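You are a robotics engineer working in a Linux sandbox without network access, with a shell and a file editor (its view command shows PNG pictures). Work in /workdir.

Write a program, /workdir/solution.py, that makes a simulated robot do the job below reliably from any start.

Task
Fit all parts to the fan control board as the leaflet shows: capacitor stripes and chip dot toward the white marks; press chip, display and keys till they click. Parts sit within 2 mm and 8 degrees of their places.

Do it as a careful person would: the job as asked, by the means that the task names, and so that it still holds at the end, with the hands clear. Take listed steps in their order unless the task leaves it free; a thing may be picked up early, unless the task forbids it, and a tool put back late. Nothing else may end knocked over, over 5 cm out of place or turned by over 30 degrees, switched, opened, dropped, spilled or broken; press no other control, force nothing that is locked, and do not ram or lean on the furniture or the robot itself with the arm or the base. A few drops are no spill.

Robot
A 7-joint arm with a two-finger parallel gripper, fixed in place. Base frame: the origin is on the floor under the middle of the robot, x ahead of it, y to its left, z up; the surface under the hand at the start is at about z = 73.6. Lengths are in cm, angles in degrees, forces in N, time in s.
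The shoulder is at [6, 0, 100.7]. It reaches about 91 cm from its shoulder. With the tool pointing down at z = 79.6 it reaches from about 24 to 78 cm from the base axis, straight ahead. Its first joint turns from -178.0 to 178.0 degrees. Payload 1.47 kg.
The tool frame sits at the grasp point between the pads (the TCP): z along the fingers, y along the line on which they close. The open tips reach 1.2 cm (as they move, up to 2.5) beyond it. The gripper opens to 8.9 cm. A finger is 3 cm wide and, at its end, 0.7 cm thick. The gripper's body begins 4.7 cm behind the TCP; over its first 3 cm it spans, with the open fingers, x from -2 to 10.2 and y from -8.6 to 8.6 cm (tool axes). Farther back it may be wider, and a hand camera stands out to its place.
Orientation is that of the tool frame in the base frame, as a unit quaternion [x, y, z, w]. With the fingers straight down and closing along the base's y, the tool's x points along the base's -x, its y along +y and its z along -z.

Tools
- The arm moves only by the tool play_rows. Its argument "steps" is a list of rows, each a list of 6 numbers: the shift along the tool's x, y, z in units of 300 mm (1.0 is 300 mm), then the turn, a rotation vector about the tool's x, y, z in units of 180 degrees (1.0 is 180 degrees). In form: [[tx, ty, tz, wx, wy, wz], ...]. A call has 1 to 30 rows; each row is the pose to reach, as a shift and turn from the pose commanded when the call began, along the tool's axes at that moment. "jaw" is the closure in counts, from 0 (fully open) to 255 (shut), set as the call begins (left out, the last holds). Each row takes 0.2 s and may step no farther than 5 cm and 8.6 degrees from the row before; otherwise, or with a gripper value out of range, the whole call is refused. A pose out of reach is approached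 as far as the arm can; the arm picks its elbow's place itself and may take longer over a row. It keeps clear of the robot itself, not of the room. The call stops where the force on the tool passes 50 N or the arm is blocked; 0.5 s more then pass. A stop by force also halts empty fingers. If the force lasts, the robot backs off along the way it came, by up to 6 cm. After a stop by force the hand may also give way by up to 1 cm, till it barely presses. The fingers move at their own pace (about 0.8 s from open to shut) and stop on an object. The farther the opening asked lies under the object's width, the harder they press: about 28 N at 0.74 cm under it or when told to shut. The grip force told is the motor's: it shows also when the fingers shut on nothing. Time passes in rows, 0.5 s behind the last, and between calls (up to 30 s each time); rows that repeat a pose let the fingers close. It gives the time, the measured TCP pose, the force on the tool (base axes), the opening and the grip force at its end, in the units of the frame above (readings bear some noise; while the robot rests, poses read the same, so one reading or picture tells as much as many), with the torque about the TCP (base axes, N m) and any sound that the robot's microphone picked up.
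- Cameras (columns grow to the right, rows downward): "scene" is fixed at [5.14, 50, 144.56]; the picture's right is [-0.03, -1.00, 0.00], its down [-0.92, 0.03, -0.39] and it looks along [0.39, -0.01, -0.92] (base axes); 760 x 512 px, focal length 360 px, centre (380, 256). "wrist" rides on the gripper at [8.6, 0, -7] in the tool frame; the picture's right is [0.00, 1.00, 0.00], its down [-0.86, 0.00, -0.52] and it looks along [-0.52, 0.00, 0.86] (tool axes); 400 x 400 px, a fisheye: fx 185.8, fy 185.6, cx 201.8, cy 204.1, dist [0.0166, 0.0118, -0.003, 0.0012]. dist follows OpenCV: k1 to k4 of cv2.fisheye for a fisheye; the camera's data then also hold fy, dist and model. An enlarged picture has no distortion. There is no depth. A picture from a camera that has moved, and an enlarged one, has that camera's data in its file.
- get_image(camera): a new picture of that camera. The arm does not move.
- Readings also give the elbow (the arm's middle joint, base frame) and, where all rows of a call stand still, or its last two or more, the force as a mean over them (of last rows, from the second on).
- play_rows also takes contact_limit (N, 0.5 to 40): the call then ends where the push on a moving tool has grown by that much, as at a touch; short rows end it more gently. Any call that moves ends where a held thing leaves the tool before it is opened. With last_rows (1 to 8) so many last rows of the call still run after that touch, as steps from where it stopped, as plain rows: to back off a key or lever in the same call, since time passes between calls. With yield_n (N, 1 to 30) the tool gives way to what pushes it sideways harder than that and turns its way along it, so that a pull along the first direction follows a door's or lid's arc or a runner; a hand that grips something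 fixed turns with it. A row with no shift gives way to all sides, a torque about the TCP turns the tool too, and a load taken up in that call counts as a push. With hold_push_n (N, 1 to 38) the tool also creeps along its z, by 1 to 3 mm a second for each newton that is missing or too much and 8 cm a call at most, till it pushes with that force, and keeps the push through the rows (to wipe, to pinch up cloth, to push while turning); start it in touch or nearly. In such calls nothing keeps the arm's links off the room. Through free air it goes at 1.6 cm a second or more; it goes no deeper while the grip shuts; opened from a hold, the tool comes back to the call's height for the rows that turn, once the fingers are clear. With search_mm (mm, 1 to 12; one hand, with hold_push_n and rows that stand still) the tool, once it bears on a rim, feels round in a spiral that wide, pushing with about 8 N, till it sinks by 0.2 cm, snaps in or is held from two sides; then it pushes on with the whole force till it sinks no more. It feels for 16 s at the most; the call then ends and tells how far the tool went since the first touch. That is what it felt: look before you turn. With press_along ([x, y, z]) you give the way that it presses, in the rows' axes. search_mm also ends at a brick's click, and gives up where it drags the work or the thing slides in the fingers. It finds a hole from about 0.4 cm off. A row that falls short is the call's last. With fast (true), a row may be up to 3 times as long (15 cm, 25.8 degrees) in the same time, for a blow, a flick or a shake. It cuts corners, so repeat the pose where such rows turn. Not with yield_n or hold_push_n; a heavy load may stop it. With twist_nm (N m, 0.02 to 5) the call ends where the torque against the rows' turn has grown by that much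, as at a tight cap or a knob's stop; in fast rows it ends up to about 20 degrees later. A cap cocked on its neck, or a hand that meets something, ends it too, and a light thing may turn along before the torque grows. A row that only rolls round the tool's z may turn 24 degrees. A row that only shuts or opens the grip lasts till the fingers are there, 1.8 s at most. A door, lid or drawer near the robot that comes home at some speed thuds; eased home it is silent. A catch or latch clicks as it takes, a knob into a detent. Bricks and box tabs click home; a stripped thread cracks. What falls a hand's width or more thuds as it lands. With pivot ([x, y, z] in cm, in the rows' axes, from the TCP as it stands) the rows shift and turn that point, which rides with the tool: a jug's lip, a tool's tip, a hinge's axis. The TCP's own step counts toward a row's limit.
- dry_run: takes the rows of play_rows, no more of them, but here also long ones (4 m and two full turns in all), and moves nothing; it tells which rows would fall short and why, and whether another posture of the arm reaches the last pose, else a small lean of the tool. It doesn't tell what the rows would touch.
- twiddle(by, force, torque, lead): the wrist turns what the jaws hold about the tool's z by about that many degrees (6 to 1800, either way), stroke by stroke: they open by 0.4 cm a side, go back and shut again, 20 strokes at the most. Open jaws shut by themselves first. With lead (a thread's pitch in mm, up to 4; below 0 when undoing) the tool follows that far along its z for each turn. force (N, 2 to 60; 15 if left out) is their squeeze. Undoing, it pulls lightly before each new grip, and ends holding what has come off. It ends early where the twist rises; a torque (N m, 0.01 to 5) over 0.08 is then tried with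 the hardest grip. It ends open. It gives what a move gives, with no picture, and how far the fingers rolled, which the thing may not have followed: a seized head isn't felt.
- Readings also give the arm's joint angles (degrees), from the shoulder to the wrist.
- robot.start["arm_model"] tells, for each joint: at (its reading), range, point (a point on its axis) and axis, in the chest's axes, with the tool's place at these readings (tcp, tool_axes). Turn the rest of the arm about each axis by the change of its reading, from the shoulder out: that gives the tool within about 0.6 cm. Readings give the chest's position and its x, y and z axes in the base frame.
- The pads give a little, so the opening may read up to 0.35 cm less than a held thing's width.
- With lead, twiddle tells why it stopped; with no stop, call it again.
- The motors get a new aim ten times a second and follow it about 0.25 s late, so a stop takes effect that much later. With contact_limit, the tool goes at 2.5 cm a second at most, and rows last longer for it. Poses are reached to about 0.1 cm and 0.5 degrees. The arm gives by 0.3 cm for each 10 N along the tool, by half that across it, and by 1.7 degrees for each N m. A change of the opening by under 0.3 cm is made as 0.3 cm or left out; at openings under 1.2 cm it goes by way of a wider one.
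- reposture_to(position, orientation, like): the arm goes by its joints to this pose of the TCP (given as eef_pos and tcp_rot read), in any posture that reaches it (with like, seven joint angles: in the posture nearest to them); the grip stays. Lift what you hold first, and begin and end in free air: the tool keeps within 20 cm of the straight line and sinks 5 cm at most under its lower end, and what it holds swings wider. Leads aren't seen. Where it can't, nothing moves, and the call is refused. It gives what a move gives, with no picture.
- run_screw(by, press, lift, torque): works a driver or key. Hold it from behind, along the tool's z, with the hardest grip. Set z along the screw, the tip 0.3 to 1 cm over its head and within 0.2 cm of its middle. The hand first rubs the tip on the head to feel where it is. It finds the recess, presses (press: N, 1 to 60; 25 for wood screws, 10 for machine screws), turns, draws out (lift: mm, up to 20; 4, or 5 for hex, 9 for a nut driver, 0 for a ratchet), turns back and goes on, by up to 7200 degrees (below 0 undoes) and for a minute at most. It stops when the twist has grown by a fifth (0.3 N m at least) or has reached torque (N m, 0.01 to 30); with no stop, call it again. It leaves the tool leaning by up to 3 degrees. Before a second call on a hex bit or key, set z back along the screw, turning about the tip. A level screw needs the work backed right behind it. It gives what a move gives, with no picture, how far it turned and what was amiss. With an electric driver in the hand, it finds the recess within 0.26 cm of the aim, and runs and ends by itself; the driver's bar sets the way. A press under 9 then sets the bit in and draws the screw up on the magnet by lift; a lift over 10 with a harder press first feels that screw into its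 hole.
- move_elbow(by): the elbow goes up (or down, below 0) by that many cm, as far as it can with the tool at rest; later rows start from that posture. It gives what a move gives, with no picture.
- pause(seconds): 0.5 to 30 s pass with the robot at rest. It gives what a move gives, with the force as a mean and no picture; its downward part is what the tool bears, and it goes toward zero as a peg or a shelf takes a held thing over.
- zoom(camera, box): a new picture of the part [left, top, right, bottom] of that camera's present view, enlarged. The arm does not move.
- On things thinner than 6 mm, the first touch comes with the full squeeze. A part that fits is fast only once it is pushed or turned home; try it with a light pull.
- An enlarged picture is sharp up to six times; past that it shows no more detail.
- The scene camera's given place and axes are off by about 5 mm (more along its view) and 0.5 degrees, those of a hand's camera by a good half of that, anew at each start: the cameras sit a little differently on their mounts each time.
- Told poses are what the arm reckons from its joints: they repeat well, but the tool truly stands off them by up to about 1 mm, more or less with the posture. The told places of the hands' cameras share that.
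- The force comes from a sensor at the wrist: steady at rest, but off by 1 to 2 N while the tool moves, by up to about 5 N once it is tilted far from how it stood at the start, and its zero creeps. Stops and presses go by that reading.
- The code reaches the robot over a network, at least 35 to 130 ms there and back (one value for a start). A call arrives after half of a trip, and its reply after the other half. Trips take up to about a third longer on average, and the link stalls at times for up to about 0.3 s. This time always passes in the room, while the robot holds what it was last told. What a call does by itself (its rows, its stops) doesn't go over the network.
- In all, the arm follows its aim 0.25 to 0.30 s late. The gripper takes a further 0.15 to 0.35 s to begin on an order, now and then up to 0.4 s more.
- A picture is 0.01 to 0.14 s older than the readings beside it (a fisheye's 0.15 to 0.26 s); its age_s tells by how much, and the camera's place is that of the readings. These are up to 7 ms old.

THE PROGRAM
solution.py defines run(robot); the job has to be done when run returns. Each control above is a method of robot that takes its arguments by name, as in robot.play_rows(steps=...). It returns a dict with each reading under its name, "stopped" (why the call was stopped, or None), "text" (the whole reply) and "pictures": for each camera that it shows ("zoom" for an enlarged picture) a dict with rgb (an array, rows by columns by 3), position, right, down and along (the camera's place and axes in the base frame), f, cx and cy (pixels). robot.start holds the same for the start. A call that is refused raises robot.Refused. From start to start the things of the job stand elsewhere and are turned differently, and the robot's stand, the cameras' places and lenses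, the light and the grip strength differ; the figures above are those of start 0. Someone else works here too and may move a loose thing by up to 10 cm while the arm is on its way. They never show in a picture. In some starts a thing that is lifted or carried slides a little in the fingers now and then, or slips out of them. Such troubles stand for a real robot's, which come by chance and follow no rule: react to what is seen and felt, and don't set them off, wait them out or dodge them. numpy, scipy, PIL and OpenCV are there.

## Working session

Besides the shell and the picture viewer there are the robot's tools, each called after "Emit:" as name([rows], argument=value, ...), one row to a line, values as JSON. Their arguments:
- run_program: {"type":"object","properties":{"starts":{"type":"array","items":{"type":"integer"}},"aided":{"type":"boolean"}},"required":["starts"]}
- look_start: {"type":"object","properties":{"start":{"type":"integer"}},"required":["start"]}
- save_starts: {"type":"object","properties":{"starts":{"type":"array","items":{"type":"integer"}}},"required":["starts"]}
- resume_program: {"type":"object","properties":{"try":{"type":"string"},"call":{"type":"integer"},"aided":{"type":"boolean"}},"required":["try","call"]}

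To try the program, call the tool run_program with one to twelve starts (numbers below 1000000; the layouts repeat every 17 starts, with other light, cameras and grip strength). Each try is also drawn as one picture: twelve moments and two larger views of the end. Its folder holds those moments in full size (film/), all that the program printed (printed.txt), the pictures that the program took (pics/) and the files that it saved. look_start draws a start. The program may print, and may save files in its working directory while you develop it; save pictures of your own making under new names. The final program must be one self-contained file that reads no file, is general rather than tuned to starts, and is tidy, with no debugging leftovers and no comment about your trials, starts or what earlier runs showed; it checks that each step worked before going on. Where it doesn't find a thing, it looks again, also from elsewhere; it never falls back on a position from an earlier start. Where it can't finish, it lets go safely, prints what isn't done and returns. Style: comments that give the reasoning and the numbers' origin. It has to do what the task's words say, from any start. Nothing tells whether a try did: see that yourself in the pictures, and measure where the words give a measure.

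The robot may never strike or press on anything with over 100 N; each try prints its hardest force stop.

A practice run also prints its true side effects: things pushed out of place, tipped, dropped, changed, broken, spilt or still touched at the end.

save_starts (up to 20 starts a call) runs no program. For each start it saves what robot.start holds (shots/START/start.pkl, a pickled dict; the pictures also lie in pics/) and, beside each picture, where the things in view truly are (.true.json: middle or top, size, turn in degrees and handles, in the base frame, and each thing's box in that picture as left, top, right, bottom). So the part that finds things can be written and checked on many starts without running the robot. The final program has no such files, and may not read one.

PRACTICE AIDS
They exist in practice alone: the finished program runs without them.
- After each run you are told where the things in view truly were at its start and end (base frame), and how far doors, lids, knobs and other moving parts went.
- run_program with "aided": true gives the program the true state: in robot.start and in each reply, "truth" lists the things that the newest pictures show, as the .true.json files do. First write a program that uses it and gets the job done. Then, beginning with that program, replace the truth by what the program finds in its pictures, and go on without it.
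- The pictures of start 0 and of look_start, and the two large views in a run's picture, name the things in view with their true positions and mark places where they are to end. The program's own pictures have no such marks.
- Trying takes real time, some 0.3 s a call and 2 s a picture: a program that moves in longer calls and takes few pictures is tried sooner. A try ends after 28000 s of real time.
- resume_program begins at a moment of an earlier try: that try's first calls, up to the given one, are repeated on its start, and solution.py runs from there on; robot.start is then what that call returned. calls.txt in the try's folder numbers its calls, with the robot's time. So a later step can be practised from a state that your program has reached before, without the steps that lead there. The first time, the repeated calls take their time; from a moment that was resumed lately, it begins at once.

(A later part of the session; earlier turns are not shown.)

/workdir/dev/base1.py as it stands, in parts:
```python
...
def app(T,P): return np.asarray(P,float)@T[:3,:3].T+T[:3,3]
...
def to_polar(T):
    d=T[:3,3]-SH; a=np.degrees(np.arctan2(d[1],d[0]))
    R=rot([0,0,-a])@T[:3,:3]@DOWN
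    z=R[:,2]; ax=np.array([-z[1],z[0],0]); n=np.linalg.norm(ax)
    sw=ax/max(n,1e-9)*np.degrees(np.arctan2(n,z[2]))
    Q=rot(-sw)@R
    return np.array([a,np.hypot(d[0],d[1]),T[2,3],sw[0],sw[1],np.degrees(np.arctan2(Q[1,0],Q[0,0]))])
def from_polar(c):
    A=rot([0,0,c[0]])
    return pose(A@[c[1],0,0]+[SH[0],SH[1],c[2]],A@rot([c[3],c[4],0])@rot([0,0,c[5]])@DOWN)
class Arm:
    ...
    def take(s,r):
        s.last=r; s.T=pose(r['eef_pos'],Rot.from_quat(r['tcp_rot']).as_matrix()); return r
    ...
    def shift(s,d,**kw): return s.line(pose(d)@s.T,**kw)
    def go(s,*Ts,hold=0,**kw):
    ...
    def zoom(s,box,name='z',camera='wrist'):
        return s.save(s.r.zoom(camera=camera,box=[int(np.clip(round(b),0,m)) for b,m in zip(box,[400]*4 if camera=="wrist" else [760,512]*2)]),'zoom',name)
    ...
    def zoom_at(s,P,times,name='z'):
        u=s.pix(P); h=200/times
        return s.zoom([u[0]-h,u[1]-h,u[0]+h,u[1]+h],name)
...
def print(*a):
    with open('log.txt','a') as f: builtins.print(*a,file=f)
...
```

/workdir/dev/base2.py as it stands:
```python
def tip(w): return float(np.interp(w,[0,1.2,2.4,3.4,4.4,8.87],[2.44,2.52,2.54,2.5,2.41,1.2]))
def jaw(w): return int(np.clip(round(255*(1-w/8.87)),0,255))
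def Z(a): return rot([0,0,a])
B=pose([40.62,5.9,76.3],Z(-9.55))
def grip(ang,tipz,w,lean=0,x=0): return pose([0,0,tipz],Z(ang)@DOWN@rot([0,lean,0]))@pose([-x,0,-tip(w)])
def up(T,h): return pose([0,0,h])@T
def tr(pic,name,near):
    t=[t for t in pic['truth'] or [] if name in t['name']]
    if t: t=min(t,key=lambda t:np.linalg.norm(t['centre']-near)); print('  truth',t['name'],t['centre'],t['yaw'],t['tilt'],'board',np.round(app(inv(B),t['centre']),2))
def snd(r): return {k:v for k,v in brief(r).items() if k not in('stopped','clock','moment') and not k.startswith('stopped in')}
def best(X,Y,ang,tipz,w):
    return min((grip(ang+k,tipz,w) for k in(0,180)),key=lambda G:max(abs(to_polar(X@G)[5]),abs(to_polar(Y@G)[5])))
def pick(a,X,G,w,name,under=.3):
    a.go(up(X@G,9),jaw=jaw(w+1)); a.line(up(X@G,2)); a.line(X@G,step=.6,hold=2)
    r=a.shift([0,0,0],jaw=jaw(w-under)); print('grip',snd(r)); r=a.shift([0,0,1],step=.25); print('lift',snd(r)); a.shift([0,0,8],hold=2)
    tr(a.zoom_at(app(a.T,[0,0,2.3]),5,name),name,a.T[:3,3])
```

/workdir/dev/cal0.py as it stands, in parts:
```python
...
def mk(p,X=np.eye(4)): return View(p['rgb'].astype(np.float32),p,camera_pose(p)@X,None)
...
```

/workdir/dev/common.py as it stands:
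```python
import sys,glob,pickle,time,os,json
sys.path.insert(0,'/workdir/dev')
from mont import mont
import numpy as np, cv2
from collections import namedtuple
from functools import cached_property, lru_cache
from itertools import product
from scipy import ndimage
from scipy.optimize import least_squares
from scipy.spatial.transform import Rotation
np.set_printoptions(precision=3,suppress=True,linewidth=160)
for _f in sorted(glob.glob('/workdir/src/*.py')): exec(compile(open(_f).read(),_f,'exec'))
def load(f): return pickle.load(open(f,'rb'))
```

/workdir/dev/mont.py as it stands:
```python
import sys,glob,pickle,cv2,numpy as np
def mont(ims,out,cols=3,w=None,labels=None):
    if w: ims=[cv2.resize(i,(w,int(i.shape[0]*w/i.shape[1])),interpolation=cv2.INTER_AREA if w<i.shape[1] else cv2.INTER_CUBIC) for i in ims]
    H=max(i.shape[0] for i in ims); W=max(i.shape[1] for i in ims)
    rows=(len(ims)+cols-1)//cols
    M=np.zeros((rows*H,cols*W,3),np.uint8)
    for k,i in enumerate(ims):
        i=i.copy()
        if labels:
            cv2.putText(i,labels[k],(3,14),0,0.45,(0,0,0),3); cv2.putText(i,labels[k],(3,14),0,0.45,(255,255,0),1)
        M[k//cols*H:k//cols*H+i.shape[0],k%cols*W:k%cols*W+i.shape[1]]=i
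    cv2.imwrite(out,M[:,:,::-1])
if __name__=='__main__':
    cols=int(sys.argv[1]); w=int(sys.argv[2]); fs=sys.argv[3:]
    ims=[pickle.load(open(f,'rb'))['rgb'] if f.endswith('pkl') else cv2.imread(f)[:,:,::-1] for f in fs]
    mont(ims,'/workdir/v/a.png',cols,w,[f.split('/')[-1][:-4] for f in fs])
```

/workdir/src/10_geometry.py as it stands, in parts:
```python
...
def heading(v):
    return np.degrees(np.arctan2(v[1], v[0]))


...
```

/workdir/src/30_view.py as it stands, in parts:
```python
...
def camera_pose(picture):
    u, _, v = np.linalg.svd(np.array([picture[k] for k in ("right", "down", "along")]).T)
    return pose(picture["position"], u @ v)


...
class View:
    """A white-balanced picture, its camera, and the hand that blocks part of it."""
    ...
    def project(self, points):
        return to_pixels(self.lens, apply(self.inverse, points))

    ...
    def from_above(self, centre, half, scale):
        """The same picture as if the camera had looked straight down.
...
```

```bash
cd /workdir; d=$(ls -d runs/* | tail -1); dev/lg $d 200; python3 dev/mont.py 12 165 $d/0*.pkl
```

```text
==== choke
at {F: [-0.4, 0.1, 0.8], width: 2.45, g: 0.1} stopped in row 4: the force on the tool changed by as much as was asked; the commanded pose now lies on the rows line, as far along as the tool got [73.5,
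grip {F: [-0.2, -0.2, 0.2], width: 1.16, g: 0.0}
lift {F: [0.1, 0.0, 0.4], width: 1.16, g: 0.0}
  truth copper choke [36.9, 39.9, 73.8] -13.0 90 board [-9.31 32.91 -2.5 ]
put choke [ 0.03  0.04 -0.12] {F: [-0.2, -0.6, 0.4], width: 1.16, g: 0.1} [69.1, 13.6, -22.7, 138.9, 10.9, 29.1, -97.8]
  truth copper choke [36.9, 39.9, 73.8] -13.0 90 board [-9.31 32.91 -2.5 ]
  truth copper choke [36.9, 39.9, 73.8] -13.0 90 board [-9.31 32.91 -2.5 ]
at {F: [0.0, 0.0, 0.0], width: 2.55, g: 0.1} None [89.2, 35.1, -17.6, 119.0, -44.8, 68.8, 149.4]
grip {F: [0.0, 0.0, 0.0], width: 1.16, g: 0.1}
lift {F: [0.1, -0.2, -0.2], width: 1.16, g: 0.2}
  truth copper choke [36.9, 39.9, 73.8] -13.0 90 board [-9.31 32.91 -2.5 ]
put choke [ 0.08 -0.01 -0.11] {F: [-0.3, 0.1, 0.6], width: 1.16, g: 0.2} [71.0, 18.0, -11.4, 131.7, -37.1, 45.3, -45.2]
  truth copper choke [36.9, 39.9, 73.8] -13.0 90 board [-9.31 32.91 -2.5 ]
  truth copper choke [36.9, 39.9, 73.8] -13.0 90 board [-9.31 32.91 -2.5 ]
at {F: [0.0, 0.1, 0.2], width: 2.55, g: 0.1} None [62.5, 11.7, -16.4, 139.2, 6.2, 29.7, -4.1]
grip {F: [0.1, 0.1, 0.1], width: 1.16, g: 0.0}
lift {F: [0.1, 0.1, 0.2], width: 1.16, g: 0.1}
  truth copper choke [36.9, 39.9, 73.8] -13.0 90 board [-9.31 32.91 -2.5 ]
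put choke [-0.05  0.1  -0.53] {F: [-0.1, -0.4, 0.2], width: 1.16, g: 0.1} [45.4, -3.9, -29.0, 155.3, -3.5, 28.2, 28.8]
  truth copper choke [36.9, 39.9, 73.8] -13.0 90 board [-9.31 32.91 -2.5 ]
  truth copper choke [36.9, 39.9, 73.8] -13.0 90 board [-9.31 32.91 -2.5 ]
==== yellow
at {F: [-0.1, -0.2, 0.0], width: 3.57, g: 0.1} None [58.9, 41.3, -10.3, 94.8, 9.5, 44.5, 15.5]
grip {F: [0.1, -0.2, 0.1], width: 2.58, g: 18.2}
lift {F: [-0.1, -0.3, -0.2], width: 2.58, g: 18.4}
  truth yellow filter capacitor [45.0, 46.3, 83.6] -61.0 90 board [-2.38 40.57  7.3 ]
put yellow [ 0.03  0.06 -0.07] {F: [-0.3, -0.5, 0.5], width: 2.58, g: 18.5} [67.6, 13.4, -21.2, 138.9, 10.2, 29.2, 82.8]
  truth yellow filter capacitor [35.8, 29.7, 75.0] -135.0 90 board [-8.7  22.67 -1.3 ]
  truth yellow filter capacitor [35.7, 29.6, 75.0] -135.0 90 board [-8.78 22.56 -1.3 ]
at {F: [0.2, -0.2, 0.0], width: 3.4, g: 0.1} None [83.9, 34.3, -12.0, 118.8, -47.6, 70.5, 150.9]
grip {F: [0.3, -0.2, 0.0], width: 2.58, g: 18.3}
lift {F: [0.1, -0.4, -0.3], width: 2.58, g: 18.3}
  truth yellow filter capacitor [35.7, 29.7, 85.1] -136.0 90 board [-8.8  22.65  8.8 ]
put yellow [0.01 0.01 0.67] {F: [-0.4, -0.5, 0.4], width: 2.58, g: 17.9} [65.7, 16.8, -5.5, 131.2, -38.3, 47.7, -44.4]
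  truth yellow filter capacitor [35.5, 30.0, 75.7] 45.0 1 board [-9.05 22.92 -0.6 ]
  truth yellow filter capacitor [34.1, 31.4, 75.0] 47.0 90 board [-10.66  24.06  -1.3 ]
at {F: [-0.1, -0.6, 1.1], width: 2.11, g: 0.1} stopped in row 6: the force on the tool changed by as much as was asked; the commanded pose now lies on the rows line, as far along as the tool got [57.8
grip {F: [-0.1, -0.6, 0.1], width: 0.65, g: 0.1}
lift {F: [0.1, -0.4, -0.1], width: 0.65, g: 0.1}
  truth yellow filter capacitor [34.2, 31.3, 75.0] 47.0 90 board [-10.55  23.98  -1.3 ]
put yellow [ 0.03 -0.04 -0.45] {F: [0.1, -0.4, 0.1], width: 0.65, g: 0.0} [37.0, -9.5, -18.5, 161.3, -6.4, 28.1, 33.6]
  truth yellow filter capacitor [34.2, 31.3, 75.0] 47.0 90 board [-10.55  23.98  -1.3 ]
  truth yellow filter capacitor [34.2, 31.3, 75.0] 47.0 90 board [-10.55  23.98  -1.3 ]
==== brown
at {F: [0.2, -0.6, 0.4], width: 2.65, g: 0.1} None [-11.1, 25.9, -43.5, 131.6, 32.9, 33.6, -34.4]
grip {F: [0.1, -0.6, 0.4], width: 1.6, g: 16.7}
lift {F: [0.1, -0.6, 0.3], width: 1.6, g: 16.8}
  truth tall brown capacitor [31.1, -37.5, 83.9] 44.0 90 board [ -2.19 -44.38   7.6 ]
put brown [ 0.09 -0.02  1.  ] {F: [0.0, -0.8, 0.6], width: 1.56, g: 15.2} [51.8, 10.7, -6.2, 139.0, 1.8, 30.4, 88.9]
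  truth tall brown capacitor [35.8, 29.6, 76.3] 45.0 90 board [-8.69 22.57  0.  ]
  truth tall brown capacitor [35.8, 29.4, 75.3] 44.0 90 board [-8.65 22.37 -1.  ]
at {F: [0.2, -1.1, 0.8], width: 2.48, g: 0.1} stopped in row 6: the force on the tool changed by as much as was asked; the commanded pose now lies on the rows line, as far along as the tool got [68.6,
grip {F: [0.0, -1.2, 2.4], width: 1.6, g: 18.3}
lift {F: [0.1, -0.7, -0.2], width: 1.6, g: 18.2}
  truth tall brown capacitor [38.8, 23.3, 75.3] -15.0 90 board [-4.68 16.86 -1.  ]
put brown [0.03 0.01 0.44] {F: [-0.4, -1.0, 1.1], width: 1.16, g: 0.1} [46.7, 17.4, 13.4, 130.8, -44.4, 50.4, -40.7]
  truth tall brown capacitor [37.0, 23.8, 75.3] 165.0 90 board [-6.54 17.05 -1.  ]
  truth tall brown capacitor [37.0, 23.8, 75.3] 165.0 90 board [-6.54 17.05 -1.  ]
at {F: [0.1, -0.6, 0.2], width: 2.69, g: 0.1} None [36.4, 10.3, 9.0, 139.3, -3.8, 30.4, 3.4]
grip {F: [0.1, -0.6, 0.2], width: 1.16, g: 0.1}
lift {F: [0.1, -0.9, 0.2], width: 1.16, g: 0.0}
  truth tall brown capacitor [37.0, 23.8, 75.3] 165.0 90 board [-6.54 17.05 -1.  ]
put brown [ 0.1   0.   -0.41] {F: [0.1, -0.7, -0.1], width: 1.16, g: 0.0} [17.2, -2.7, -8.1, 152.4, -1.1, 30.2, 19.8]
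  truth tall brown capacitor [37.0, 23.8, 75.3] 165.0 90 board [-6.54 17.05 -1.  ]
  truth tall brown capacitor [37.0, 23.8, 75.3] 165.0 90 board [-6.54 17.05 -1.  ]
==== cooler
at {F: [0.2, -0.6, 0.1], width: 3.26, g: 0.1} None [-18.9, 29.7, -28.0, 119.1, 22.6, 36.2, -2.1]
grip {F: [0.0, -0.6, 0.1], width: 1.87, g: 0.2}
lift {F: [0.3, -0.6, -0.2], width: 1.87, g: 0.2}
  truth finned board cooler [39.0, -45.1, 73.9] -152.0 90 board [  6.86 -50.56  -2.4 ]
put cooler [ 0.04 -0.02 -0.15] {F: [0.0, -0.8, 0.6], width: 1.87, g: 0.1} [28.5, 12.8, 16.2, 139.3, -6.9, 28.4, -85.2]
  truth finned board cooler [39.0, -45.1, 73.9] -152.0 90 board [  6.86 -50.56  -2.4 ]
  truth finned board cooler [39.0, -45.1, 73.9] -152.0 90 board [  6.86 -50.56  -2.4 ]
at {F: [0.2, -0.6, -0.2], width: 3.37, g: 0.1} None [54.7, 35.8, 19.4, 117.1, -60.4, 83.1, 158.5]
grip {F: [0.3, -0.5, -0.2], width: 1.97, g: 0.0}
lift {F: [0.1, -0.8, -0.3], width: 1.97, g: 0.0}
  truth finned board cooler [39.0, -45.1, 73.9] -152.0 90 board [  6.86 -50.56  -2.4 ]
put cooler [ 0.04  0.01 -0.16] {F: [0.0, -0.6, 0.2], width: 1.97, g: 0.1} [31.6, 20.6, 29.1, 129.9, -50.6, 54.0, -36.1]
  truth finned board cooler [39.0, -45.1, 73.9] -152.0 90 board [  6.86 -50.56  -2.4 ]
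  truth finned board cooler [39.0, -45.1, 73.9] -152.0 90 board [  6.86 -50.56  -2.4 ]
at {F: [0.2, -0.6, -0.4], width: 2.55, g: 0.0} None [21.8, 11.3, 23.1, 139.0, -9.1, 30.9, 7.3]
grip {F: [0.1, -0.6, -0.4], width: 1.16, g: 0.2}
lift {F: [0.4, -0.7, -0.4], width: 1.16, g: 0.0}
  truth finned board cooler [39.0, -45.1, 73.9] -152.0 90 board [  6.86 -50.56  -2.4 ]
put cooler [-0.11  0.04 -0.58] {F: [0.1, -0.8, -0.2], width: 1.16, g: 0.0} [2.9, 8.0, 8.6, 139.7, -1.6, 32.4, 22.3]
  truth finned board cooler [39.0, -45.1, 73.9] -152.0 90 board [  6.86 -50.56  -2.4 ]
  truth finned board cooler [39.0, -45.1, 73.9] -152.0 90 board [  6.86 -50.56  -2.4 ]
```

View /workdir/v/a.png

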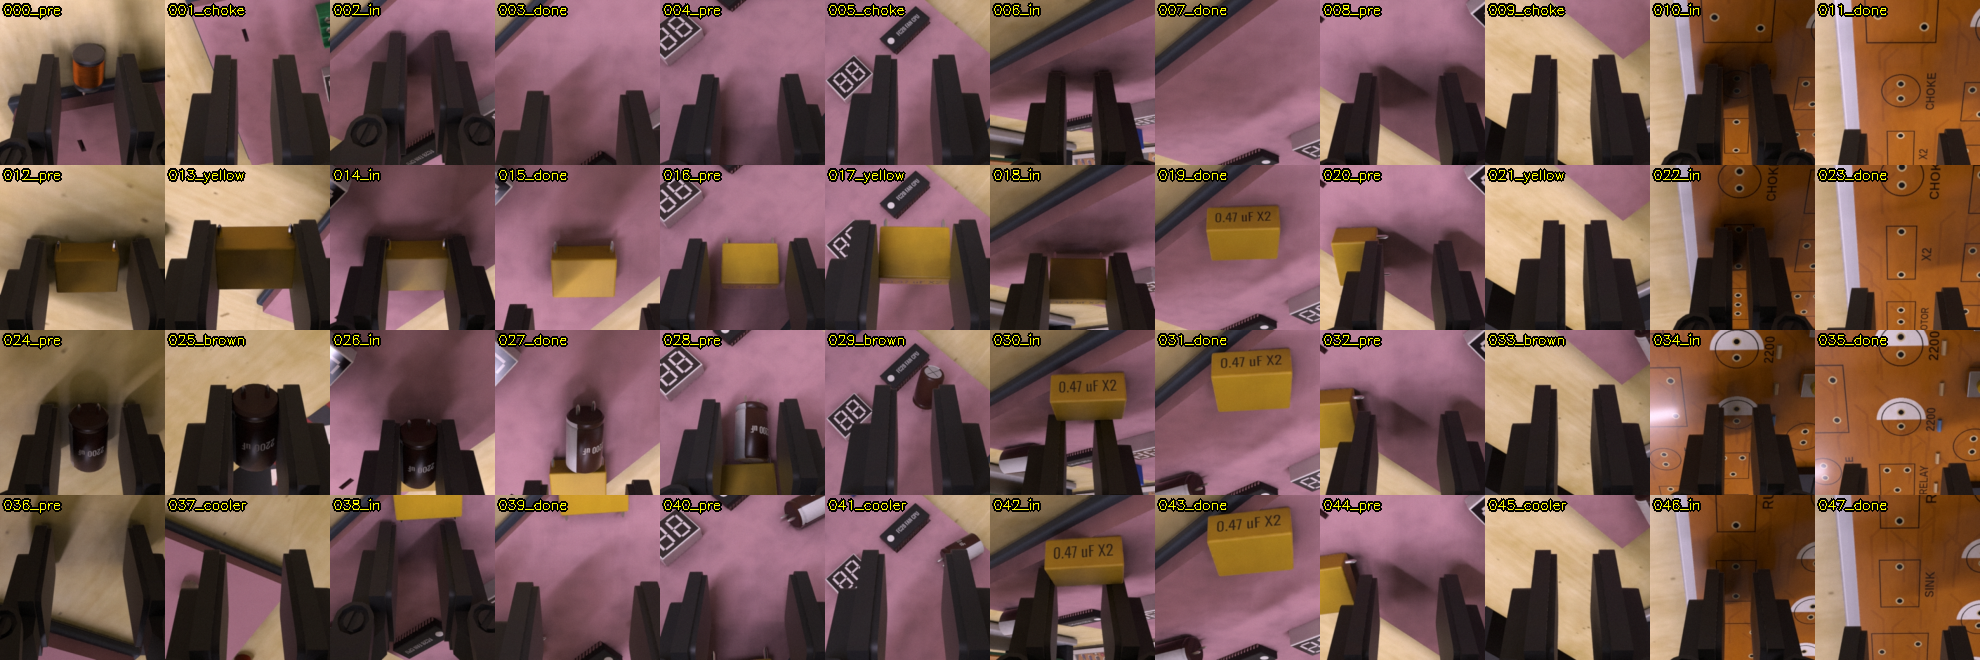

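```bash
cd /workdir/dev; cat > /tmp/p.py <<'E'
import sys; sys.path.insert(0,'/workdir/dev')
from cal0 import *
X,B=load('/workdir/dev/cal9.pk'); ims=[]
for f,c in zip(sorted(glob.glob('/workdir/runs/006_start9/*_pad.pkl')),[(43.7,30.2)]*2+[(44.7,-22.2)]*2):
    v=mk(load(f),X); print(v.eye,v.lens['f']); fl=v.from_above(np.array([*c,74.58]),13,30); ims.append(np.clip(fl.rgb,0,255).astype(np.uint8))
mont(ims,'/workdir/v/a.png',2)
for s in range(17):
    T=json.load(open(f'/workdir/shots/{s}/pics/000_scene.true.json'))['things']
    tz=T[0]['foot_top_z'][0]
    for t in T:
        if t['foot_top_z'][0]-tz>.4 and not any(k in t['name'] for k in('relay','terminal','purple','chip')): print(s,t['name'],t['centre'],t['yaw'],t['tilt'],round(t['centre'][2]-tz,1),[ (u['centre'][:2],u['yaw']) for u in T if 'terminal' in u['name']])
E
python3 /tmp/p.py; grep -n . ../runs/010_start9/calls.txt | sed -n 70,85p | cut -c1-150
```

```text
[ 40.381 -30.034  97.381] 253.4
[ 48.688 -14.347  97.349] 252.5
[49.655 23.413 97.37 ] 253.3
[37.956 36.967 97.43 ] 250.9
0 tall brown capacitor [49.0, 29.0, 76.1] 133.0 0 2.5 [([9.1, 63.4], -47.0)]
1 tall brown capacitor [52.8, 34.2, 77.4] 137.0 0 2.4 [([10.7, 65.9], -43.0)]
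2 tall brown capacitor [53.7, -9.3, 75.9] 93.0 0 2.5 [([45.5, 42.7], -87.0)]
2 two-digit display [45.8, 37.4, 75.1] -87.0 0 1.7 [([45.5, 42.7], -87.0)]
3 tall brown capacitor [58.6, 28.0, 75.5] 131.0 0 2.4 [([20.0, 63.8], -49.0)]
4 tall brown capacitor [46.7, 8.5, 76.6] 85.0 0 2.5 [([45.8, 61.2], -95.0)]
5 round buzzer [18.2, 67.1, 75.7] -166.0 0 1.9 [([9.7, 59.6], -42.0)]
5 tall brown capacitor [52.5, 29.0, 76.3] 138.0 0 2.5 [([9.7, 59.6], -42.0)]
6 tall brown capacitor [45.5, -22.7, 75.9] 86.0 0 2.5 [([43.9, 30.0], -94.0)]
7 tall brown capacitor [58.8, 21.0, 77.1] 132.0 0 2.4 [([19.9, 56.6], -48.0)]
8 tall brown capacitor [58.8, 36.3, 76.3] 140.0 0 2.4 [([15.2, 65.9], -40.0)]
9 tall brown capacitor [47.3, -16.9, 75.5] 91.0 0 2.4 [([40.9, 35.4], -89.0)]
10 tall brown capacitor [52.8, 32.4, 76.4] 135.0 0 2.5 [([12.2, 65.9], -45.0)]
11 round buzzer [23.6, 76.8, 75.8] -135.0 0 1.7 [([15.3, 69.5], -45.0)]
11 tall brown capacitor [56.1, 36.2, 76.5] 135.0 0 2.4 [([15.3, 69.5], -45.0)]
12 round buzzer [56.6, 43.3, 75.9] 112.0 4 1.7 [([45.9, 39.7], -87.0)]
12 tall brown capacitor [54.0, -12.4, 76.6] 93.0 0 2.4 [([45.9, 39.7], -87.0)]
12 yellow filter capacitor [57.3, 29.0, 76.4] 25.0 0 2.2 [([45.9, 39.7], -87.0)]
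13 tall brown capacitor [46.2, -18.1, 77.3] 88.0 0 2.4 [([42.5, 34.5], -92.0)]
14 tall brown capacitor [50.3, -13.3, 77.0] 89.0 0 2.5 [([45.6, 39.1], -91.0)]
15 tall brown capacitor [60.9, 31.4, 77.3] 137.0 0 2.4 [([18.7, 63.0], -43.0)]
15 two-digit display [22.6, 59.4, 76.5] -43.0 0 1.6 [([18.7, 63.0], -43.0)]
16 tall brown capacitor [48.8, -15.5, 76.6] 83.0 0 2.5 [([49.5, 37.2], -97.0)]
70:70 95.4 s play_rows
71:71 97.0 s play_rows
72:72 97.1 s zoom
73:73 100.1 s play_rows
74:74 101.6 s play_rows
75:75 103.5 s play_rows
76:76 103.6 s zoom
77:77 104.8 s play_rows
78:78 106.7 s play_rows
79:79 106.8 s zoom
80:80 108.0 s play_rows
81:81 109.9 s play_rows
82:82 111.1 s play_rows
83:83 112.9 s play_rows
84:84 113.0 s zoom
85:85 114.0 s play_rows
```

View /workdir/v/a.png

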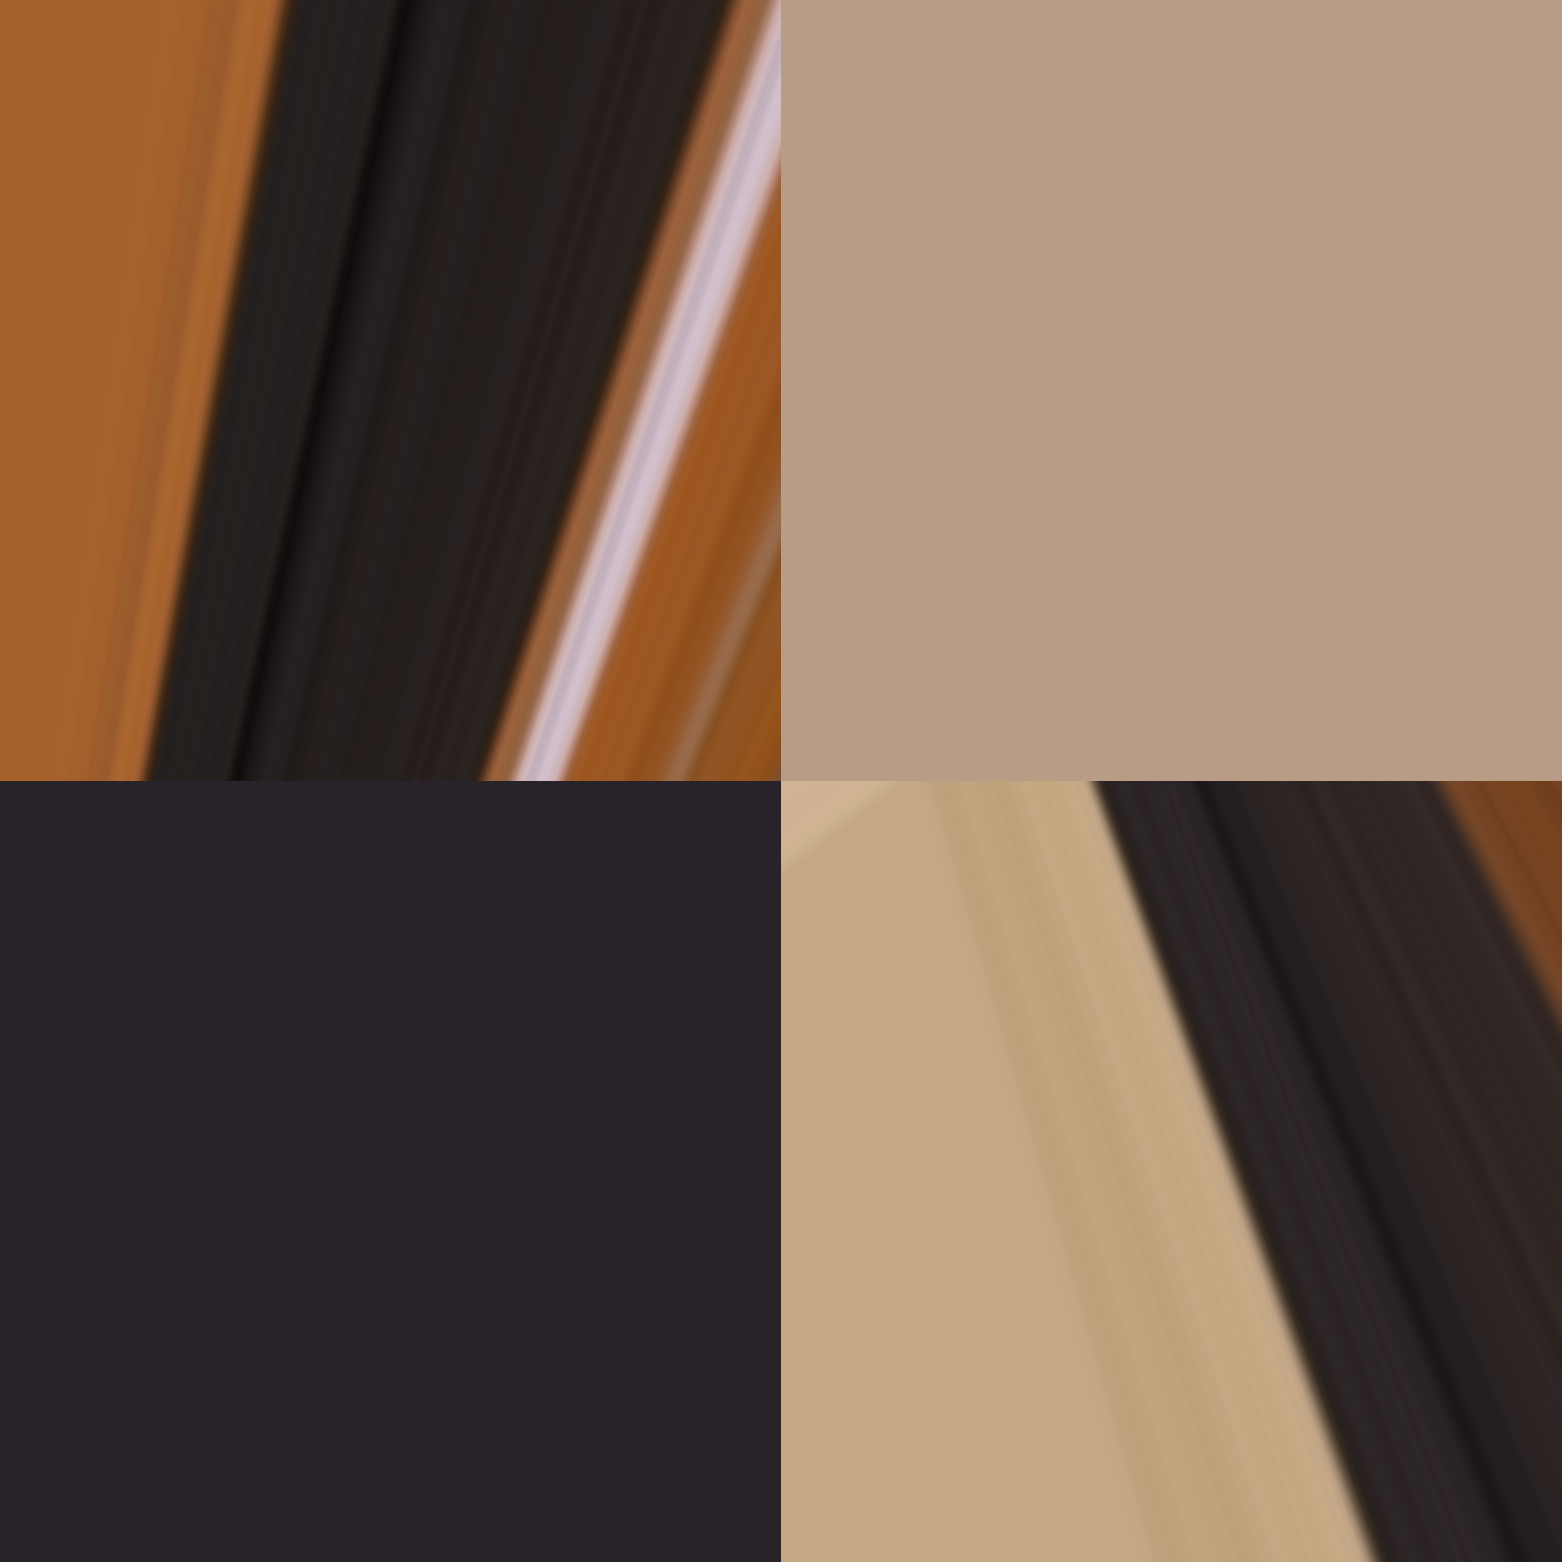

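```bash
cd /workdir/dev; sed -i 's/\[(43.7,30.2)\]\*2+\[(44.7,-22.2)\]\*2/[(44.7,-22.2)]*2+[(43.7,30.2)]*2/; s/13,30)/13,22)/' /tmp/p.py; python3 /tmp/p.py >/dev/null; cd ..; cat > dev/t7.py <<'E'
def run(robot):
    a=Arm(robot)
    z0=a.T[2,3]
    for k in range(10):
        r=a.shift([0,0,-.13],hold=2); print('  press',round(a.T[2,3]-z0,2),snd(r))
        if r['wrist_force'][2]>22: break
    tr(a.zoom_at(app(a.T,[0,0,2.5]),4,'in'),'yellow',a.T[:3,3])
E
cat dev/base1.py dev/base2.py dev/t7.py > solution.py
```

```text
(no output)
```

Emit:
resume_program(try="010_start9", call=75, aided=true)

```text
start 9: the program ran to its end; ended at 117 s after 11 calls; force stops 0; side effects: cb filter is still touched; picture: runs/011_start9/film.png
truly, at the start (base frame, cm): fan control board middle [40.6, 5.9, 75.1], turned -9.0 degrees; round buzzer middle [34.8, 48.3, 73.8], turned -86.0 degrees; terminal strip middle [40.9, 35.4, 75.0], turned -89.0 degrees; blue relay middle [46.3, 35.5, 75.0], turned -89.0 degrees; blue relay middle [46.4, 30.2, 75.0], turned -89.0 degrees; blue relay middle [46.5, 24.9, 75.0], turned -89.0 degrees; small purple capacitor middle [47.4, -22.2, 75.2], turned 91.0 degrees; small purple capacitor middle [47.5, -27.5, 75.2], turned -89.0 degrees; tall brown capacitor middle [31.1, -37.5, 73.9], turned 45.0 degrees; tall brown capacitor middle [47.3, -16.9, 75.5], turned 91.0 degrees; yellow filter capacitor middle [44.9, 46.4, 73.6], turned -61.0 degrees; copper choke middle [36.9, 39.9, 73.8], turned -14.0 degrees; finned board cooler middle [40.8, -36.7, 73.9], turned -150.0 degrees; grey motor capacitor middle [59.1, -19.1, 73.8], turned -47.0 degrees; small transformer middle [57.0, 44.8, 74.7], turned -145.0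 degrees; long chip middle [41.1, 24.8, 74.5], turned -89.0 degrees
truly, at the end (base frame, cm): fan control board middle [40.6, 5.9, 75.1], turned -9.0 degrees; round buzzer middle [34.8, 48.3, 73.8], turned -86.0 degrees; terminal strip middle [41.0, 35.5, 75.0], turned -89.0 degrees; blue relay middle [46.4, 35.6, 75.0], turned -89.0 degrees; blue relay middle [46.5, 30.3, 75.0], turned -89.0 degrees; blue relay middle [46.5, 25.0, 75.0], turned -89.0 degrees; tall brown capacitor middle [31.1, -37.5, 73.9], turned 45.0 degrees; tall brown capacitor middle [47.3, -16.9, 75.5], turned 91.0 degrees; yellow filter capacitor middle [35.4, 30.3, 75.7], turned 45.0 degrees; copper choke middle [36.9, 39.9, 73.8], turned -13.0 degrees; finned board cooler middle [40.8, -36.7, 73.9], turned -150.0 degrees; grey motor capacitor middle [59.1, -19.1, 73.8], turned -47.0 degrees; small transformer middle [57.0, 44.8, 74.7], turned -145.0 degrees; two-digit display middle [41.1, 30.2, 74.7], turned -89.0 degrees; relay foam pad middle [43.7, 30.2, 73.8], turned -89.0 degrees; blue work t-shirt middle [71.8, 45.3, 77.3], its own corners (two of the hem, then the upper outer ends) [[83.8, 38.9, 73.2], [72.5, 45.6, 73.2], [74.6, 58.5, 73.2], [73.1, 34.2, 73.2]], the middle of its top edge [60.1, 48.3, 73.4], 14% lying open
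```

```bash
cd /workdir; d=$(ls -d runs/* | tail -1); dev/lg $d 200
```

```text
  press -0.01 {F: [0.5, -0.1, 2.8], width: 2.58, g: 18.3}
  press -0.02 {F: [-1.8, -1.0, 7.9], width: 2.58, g: 17.8}
  press -0.06 {F: [-0.8, -1.9, 9.6], width: 2.58, g: 18.3}
  press -0.09 {F: [-2.6, -2.4, 12.5], width: 2.58, g: 18.0}
  press -0.1 {F: [-0.8, -2.7, 14.3], width: 2.58, g: 18.2}
  press -0.1 {F: [-2.3, -2.9, 16.6], width: 2.58, g: 18.4}
  press -0.13 {F: [-3.1, -3.5, 18.9], width: 2.58, g: 18.4}
  press -0.22 {F: [-3.9, -2.8, 19.4], width: 2.58, g: 18.6}
  press -0.37 {F: [-5.1, -1.5, 19.1], width: 2.58, g: 16.1}
  press -0.49 {F: [-4.1, -0.7, 19.7], width: 2.58, g: 16.3}
  truth yellow filter capacitor [35.4, 30.3, 75.7] 45.0 11 board [-9.2 23.2 -0.6]
```

View /workdir/v/a.png

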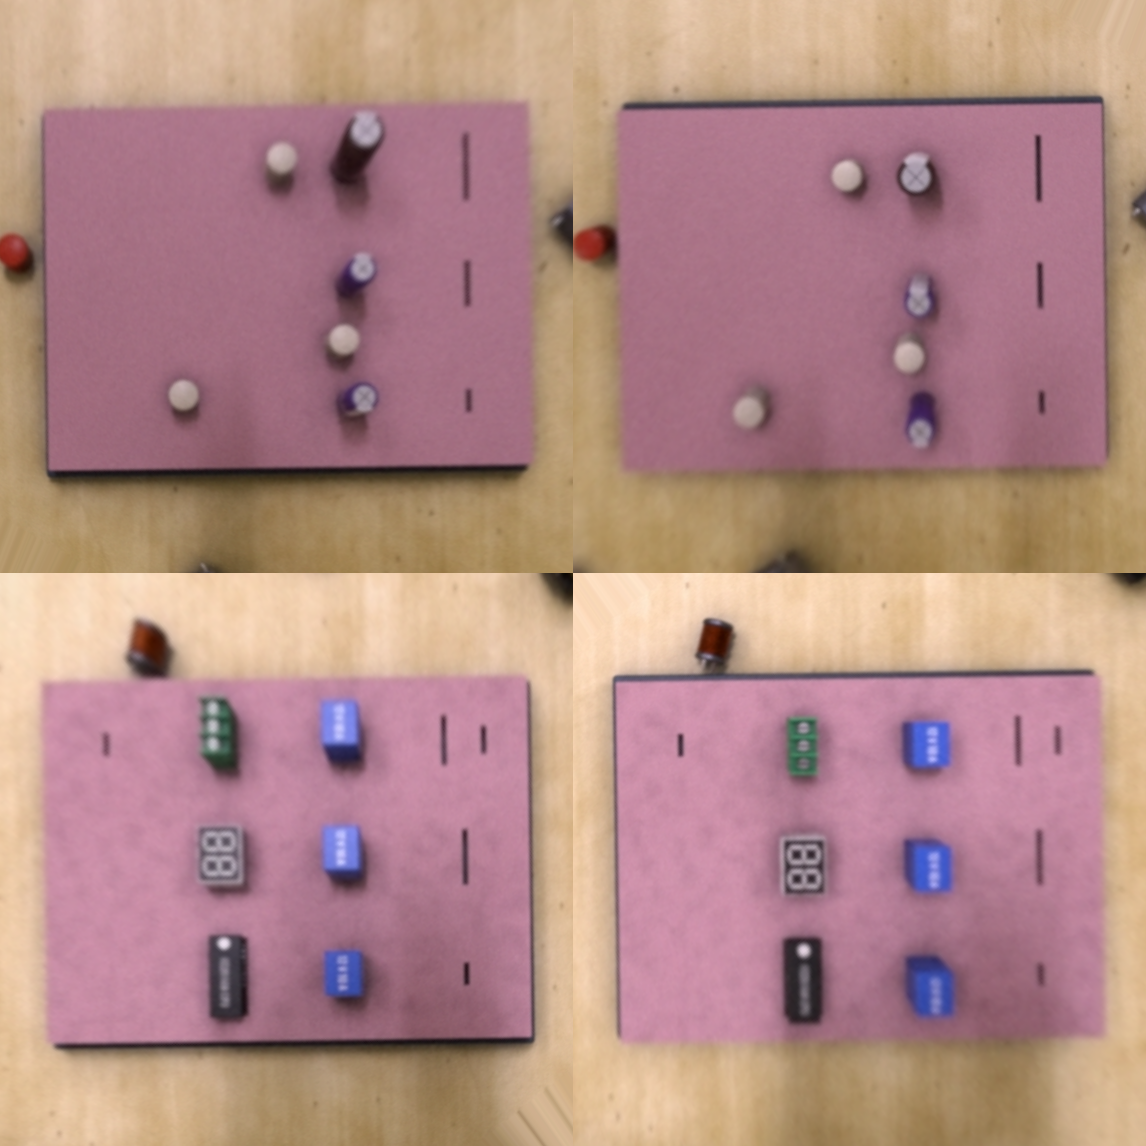

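```bash
cd /workdir
cat > /tmp/p.py <<'E'
import sys; sys.path.insert(0,'/workdir/dev')
from cal0 import *
ims=[]
for s in range(17):
    T=json.load(open(f'/workdir/shots/{s}/pics/000_scene.true.json'))['things']
    tz=T[0]['foot_top_z'][0]; b=T[0]; d=np.array(b['centre'][:2])-[6,0]
    print(s,'board r',round(norm(d)),'y axis vs radial',round((b['yaw']+90-heading(d)+180)%360-180),end=' | ')
    for t in T:
        d=np.array(t['centre'][:2])-[6,0]
        if norm(d)>70: print(t['name'].split()[-2][:6],round(norm(d),1),'x-rad',round((t['yaw']-heading(d)+180)%360-180),t['tilt'],end='; ')
    print()
    p=load(f'/workdir/shots/{s}/start.pkl')['pictures']['scene']; v=View(p['rgb'].astype(np.float32),p,camera_pose(p),None)
    f=v.from_above(np.array([45,25,tz]),65,3); im=np.clip(f.rgb,0,255).astype(np.uint8); u=f.project(np.array([6,0,tz])).astype(int); cv2.circle(im,tuple(u.tolist()),72*3,(0,255,0)); ims.append(im)
mont(ims,'/workdir/v/a.png',5,labels=[str(k) for k in range(17)])
E
python3 /tmp/p.py
```

```text
0 board r 50 y axis vs radial -10 | round 79.2 x-rad -14 31; copper 79.2 x-rad 164 90; small 74.4 x-rad -173 0; 
1 board r 55 y axis vs radial -12 | round 79.2 x-rad 65 31; blue 70.3 x-rad -126 0; copper 70.8 x-rad 161 90; small 70.7 x-rad 73 0; 
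2 board r 46 y axis vs radial -4 | round 71.1 x-rad -76 31; copper 73.8 x-rad -35 90; 
3 board r 59 y axis vs radial -15 | round 76.1 x-rad 35 31; filter 79.6 x-rad 25 90; copper 84.9 x-rad 175 90; 
4 board r 48 y axis vs radial 112 | round 71.7 x-rad -139 31; termin 73.0 x-rad -152 0; blue 75.7 x-rad -148 0; blue 71.2 x-rad -146 0; filter 82.4 x-rad 139 180; copper 83.5 x-rad 179 90; small 81.1 x-rad 3 0; 
5 board r 51 y axis vs radial -12 | filter 73.9 x-rad 166 90; 
6 board r 39 y axis vs radial -6 | 
7 board r 54 y axis vs radial -4 | copper 75.0 x-rad 154 90; motor 82.5 x-rad -127 90; 
8 board r 59 y axis vs radial -4 | blue 71.1 x-rad -120 0; copper 74.6 x-rad 154 90; motor 74.9 x-rad -102 90; small 82.6 x-rad -143 0; 
9 board r 35 y axis vs radial 71 | 
10 board r 55 y axis vs radial -12 | round 71.5 x-rad 100 31; blue 70.4 x-rad -127 0; filter 83.4 x-rad -27 90; copper 77.3 x-rad 102 90; 
11 board r 59 y axis vs radial -11 | round 78.8 x-rad 148 0; termin 70.1 x-rad -127 0; blue 74.5 x-rad -125 0; blue 71.5 x-rad -121 0; filter 78.4 x-rad 16 90; copper 71.9 x-rad 16 90; small 72.3 x-rad -76 0; 
12 board r 47 y axis vs radial -16 | small 70.2 x-rad 174 0; 
13 board r 41 y axis vs radial -17 | 
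14 board r 40 y axis vs radial 78 | 
15 board r 57 y axis vs radial -1 | round 81.8 x-rad -16 31; copper 80.0 x-rad 72 90; motor 80.5 x-rad -161 90; small 78.8 x-rad -116 0; 
16 board r 41 y axis vs radial 155 | 
```

View /workdir/v/a.png

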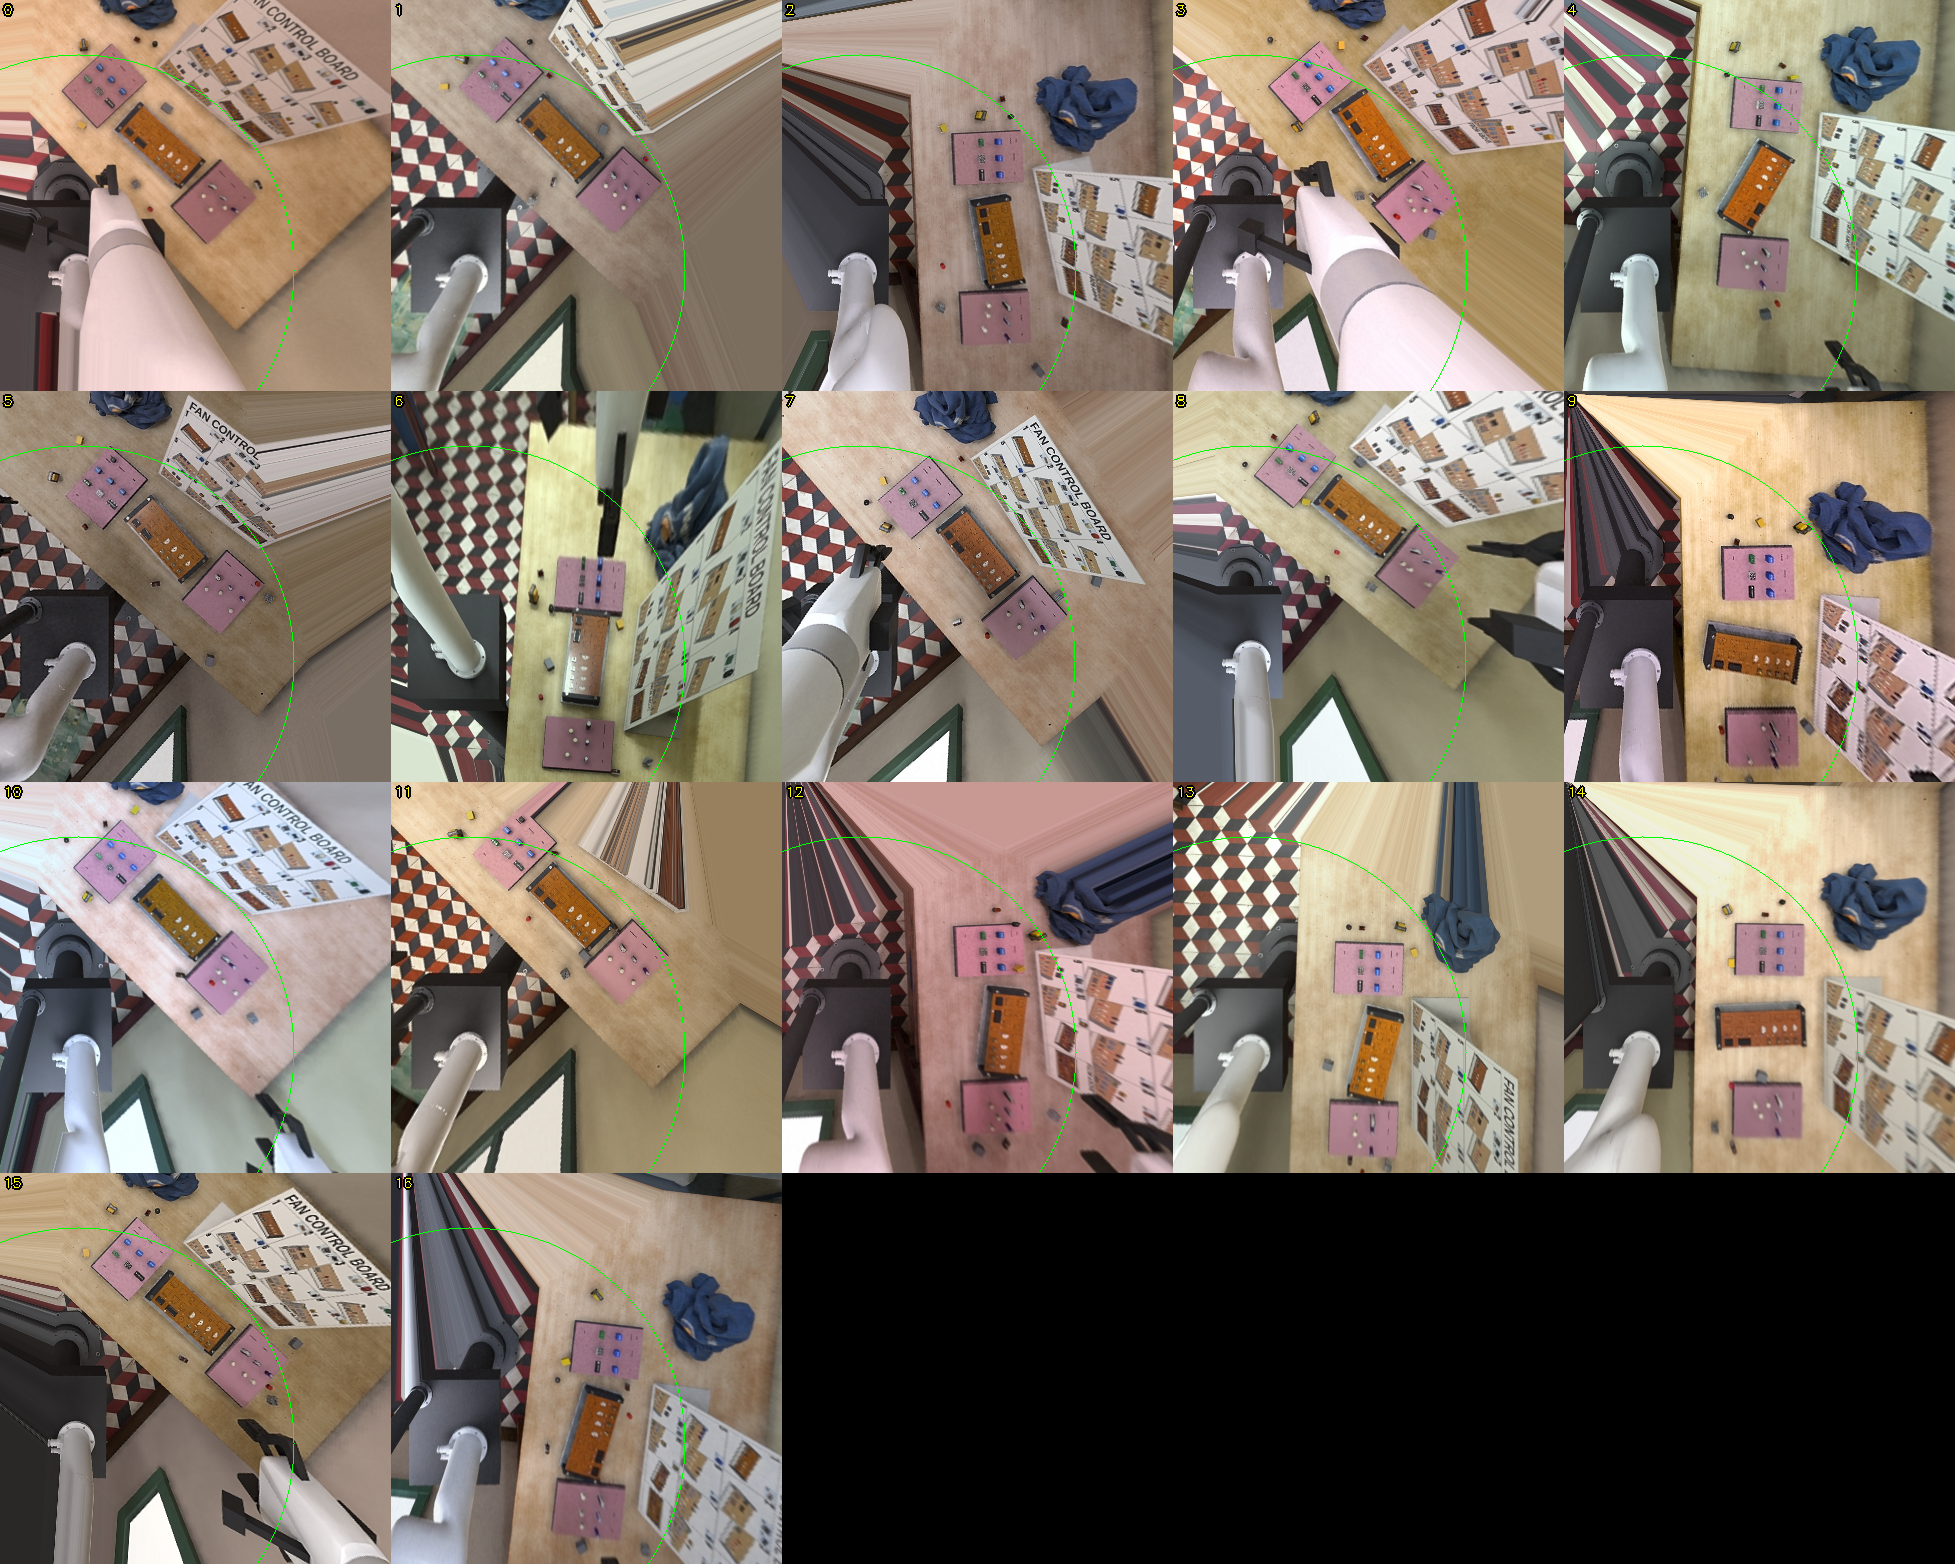

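```bash
cd /workdir; cat > dev/t8.py <<'E'
import os
def run(robot):
    t0=time.time(); a=Arm(robot); print(time.time(),os.getpid(),os.cpu_count(),robot.start['joint angles'])
    pickle.dump({k:v for k,v in robot.start.items()},open('start.pk','wb'))
    c=to_polar(a.T); print(c)
    T=from_polar([c[0],40,112,0,-25,0])
    try:
        r=a.take(robot.reposture_to(position=T[:3,3].tolist(),orientation=Rot.from_matrix(T[:3,:3]).as_quat().tolist(),like=[c[0],-25,0,120,0,60,0])); print(r['text'])
    except robot.Refused as e: print('refused',e); a.go(T)
    for az in (-40,-10,20,50,80,110)[::1 if c[0]<35 else -1]:
        r=a.go(from_polar([az,42,108,0,-35,0]),hold=2); print(az,r['joint angles'],r['clock'],time.time()-t0)
        a.zoom([50,0,350,300],'wide')
        for x in (100,195):
            for y in (60,155): a.zoom([x,y,x+105,y+105],'tile')
    print(time.time())
E
cat dev/base1.py dev/t8.py > solution.py; (sleep 25; top -b -n 1 | head -20 > /tmp/top.txt) > /dev/null 2>&1 &
```

```text
(no output)
```

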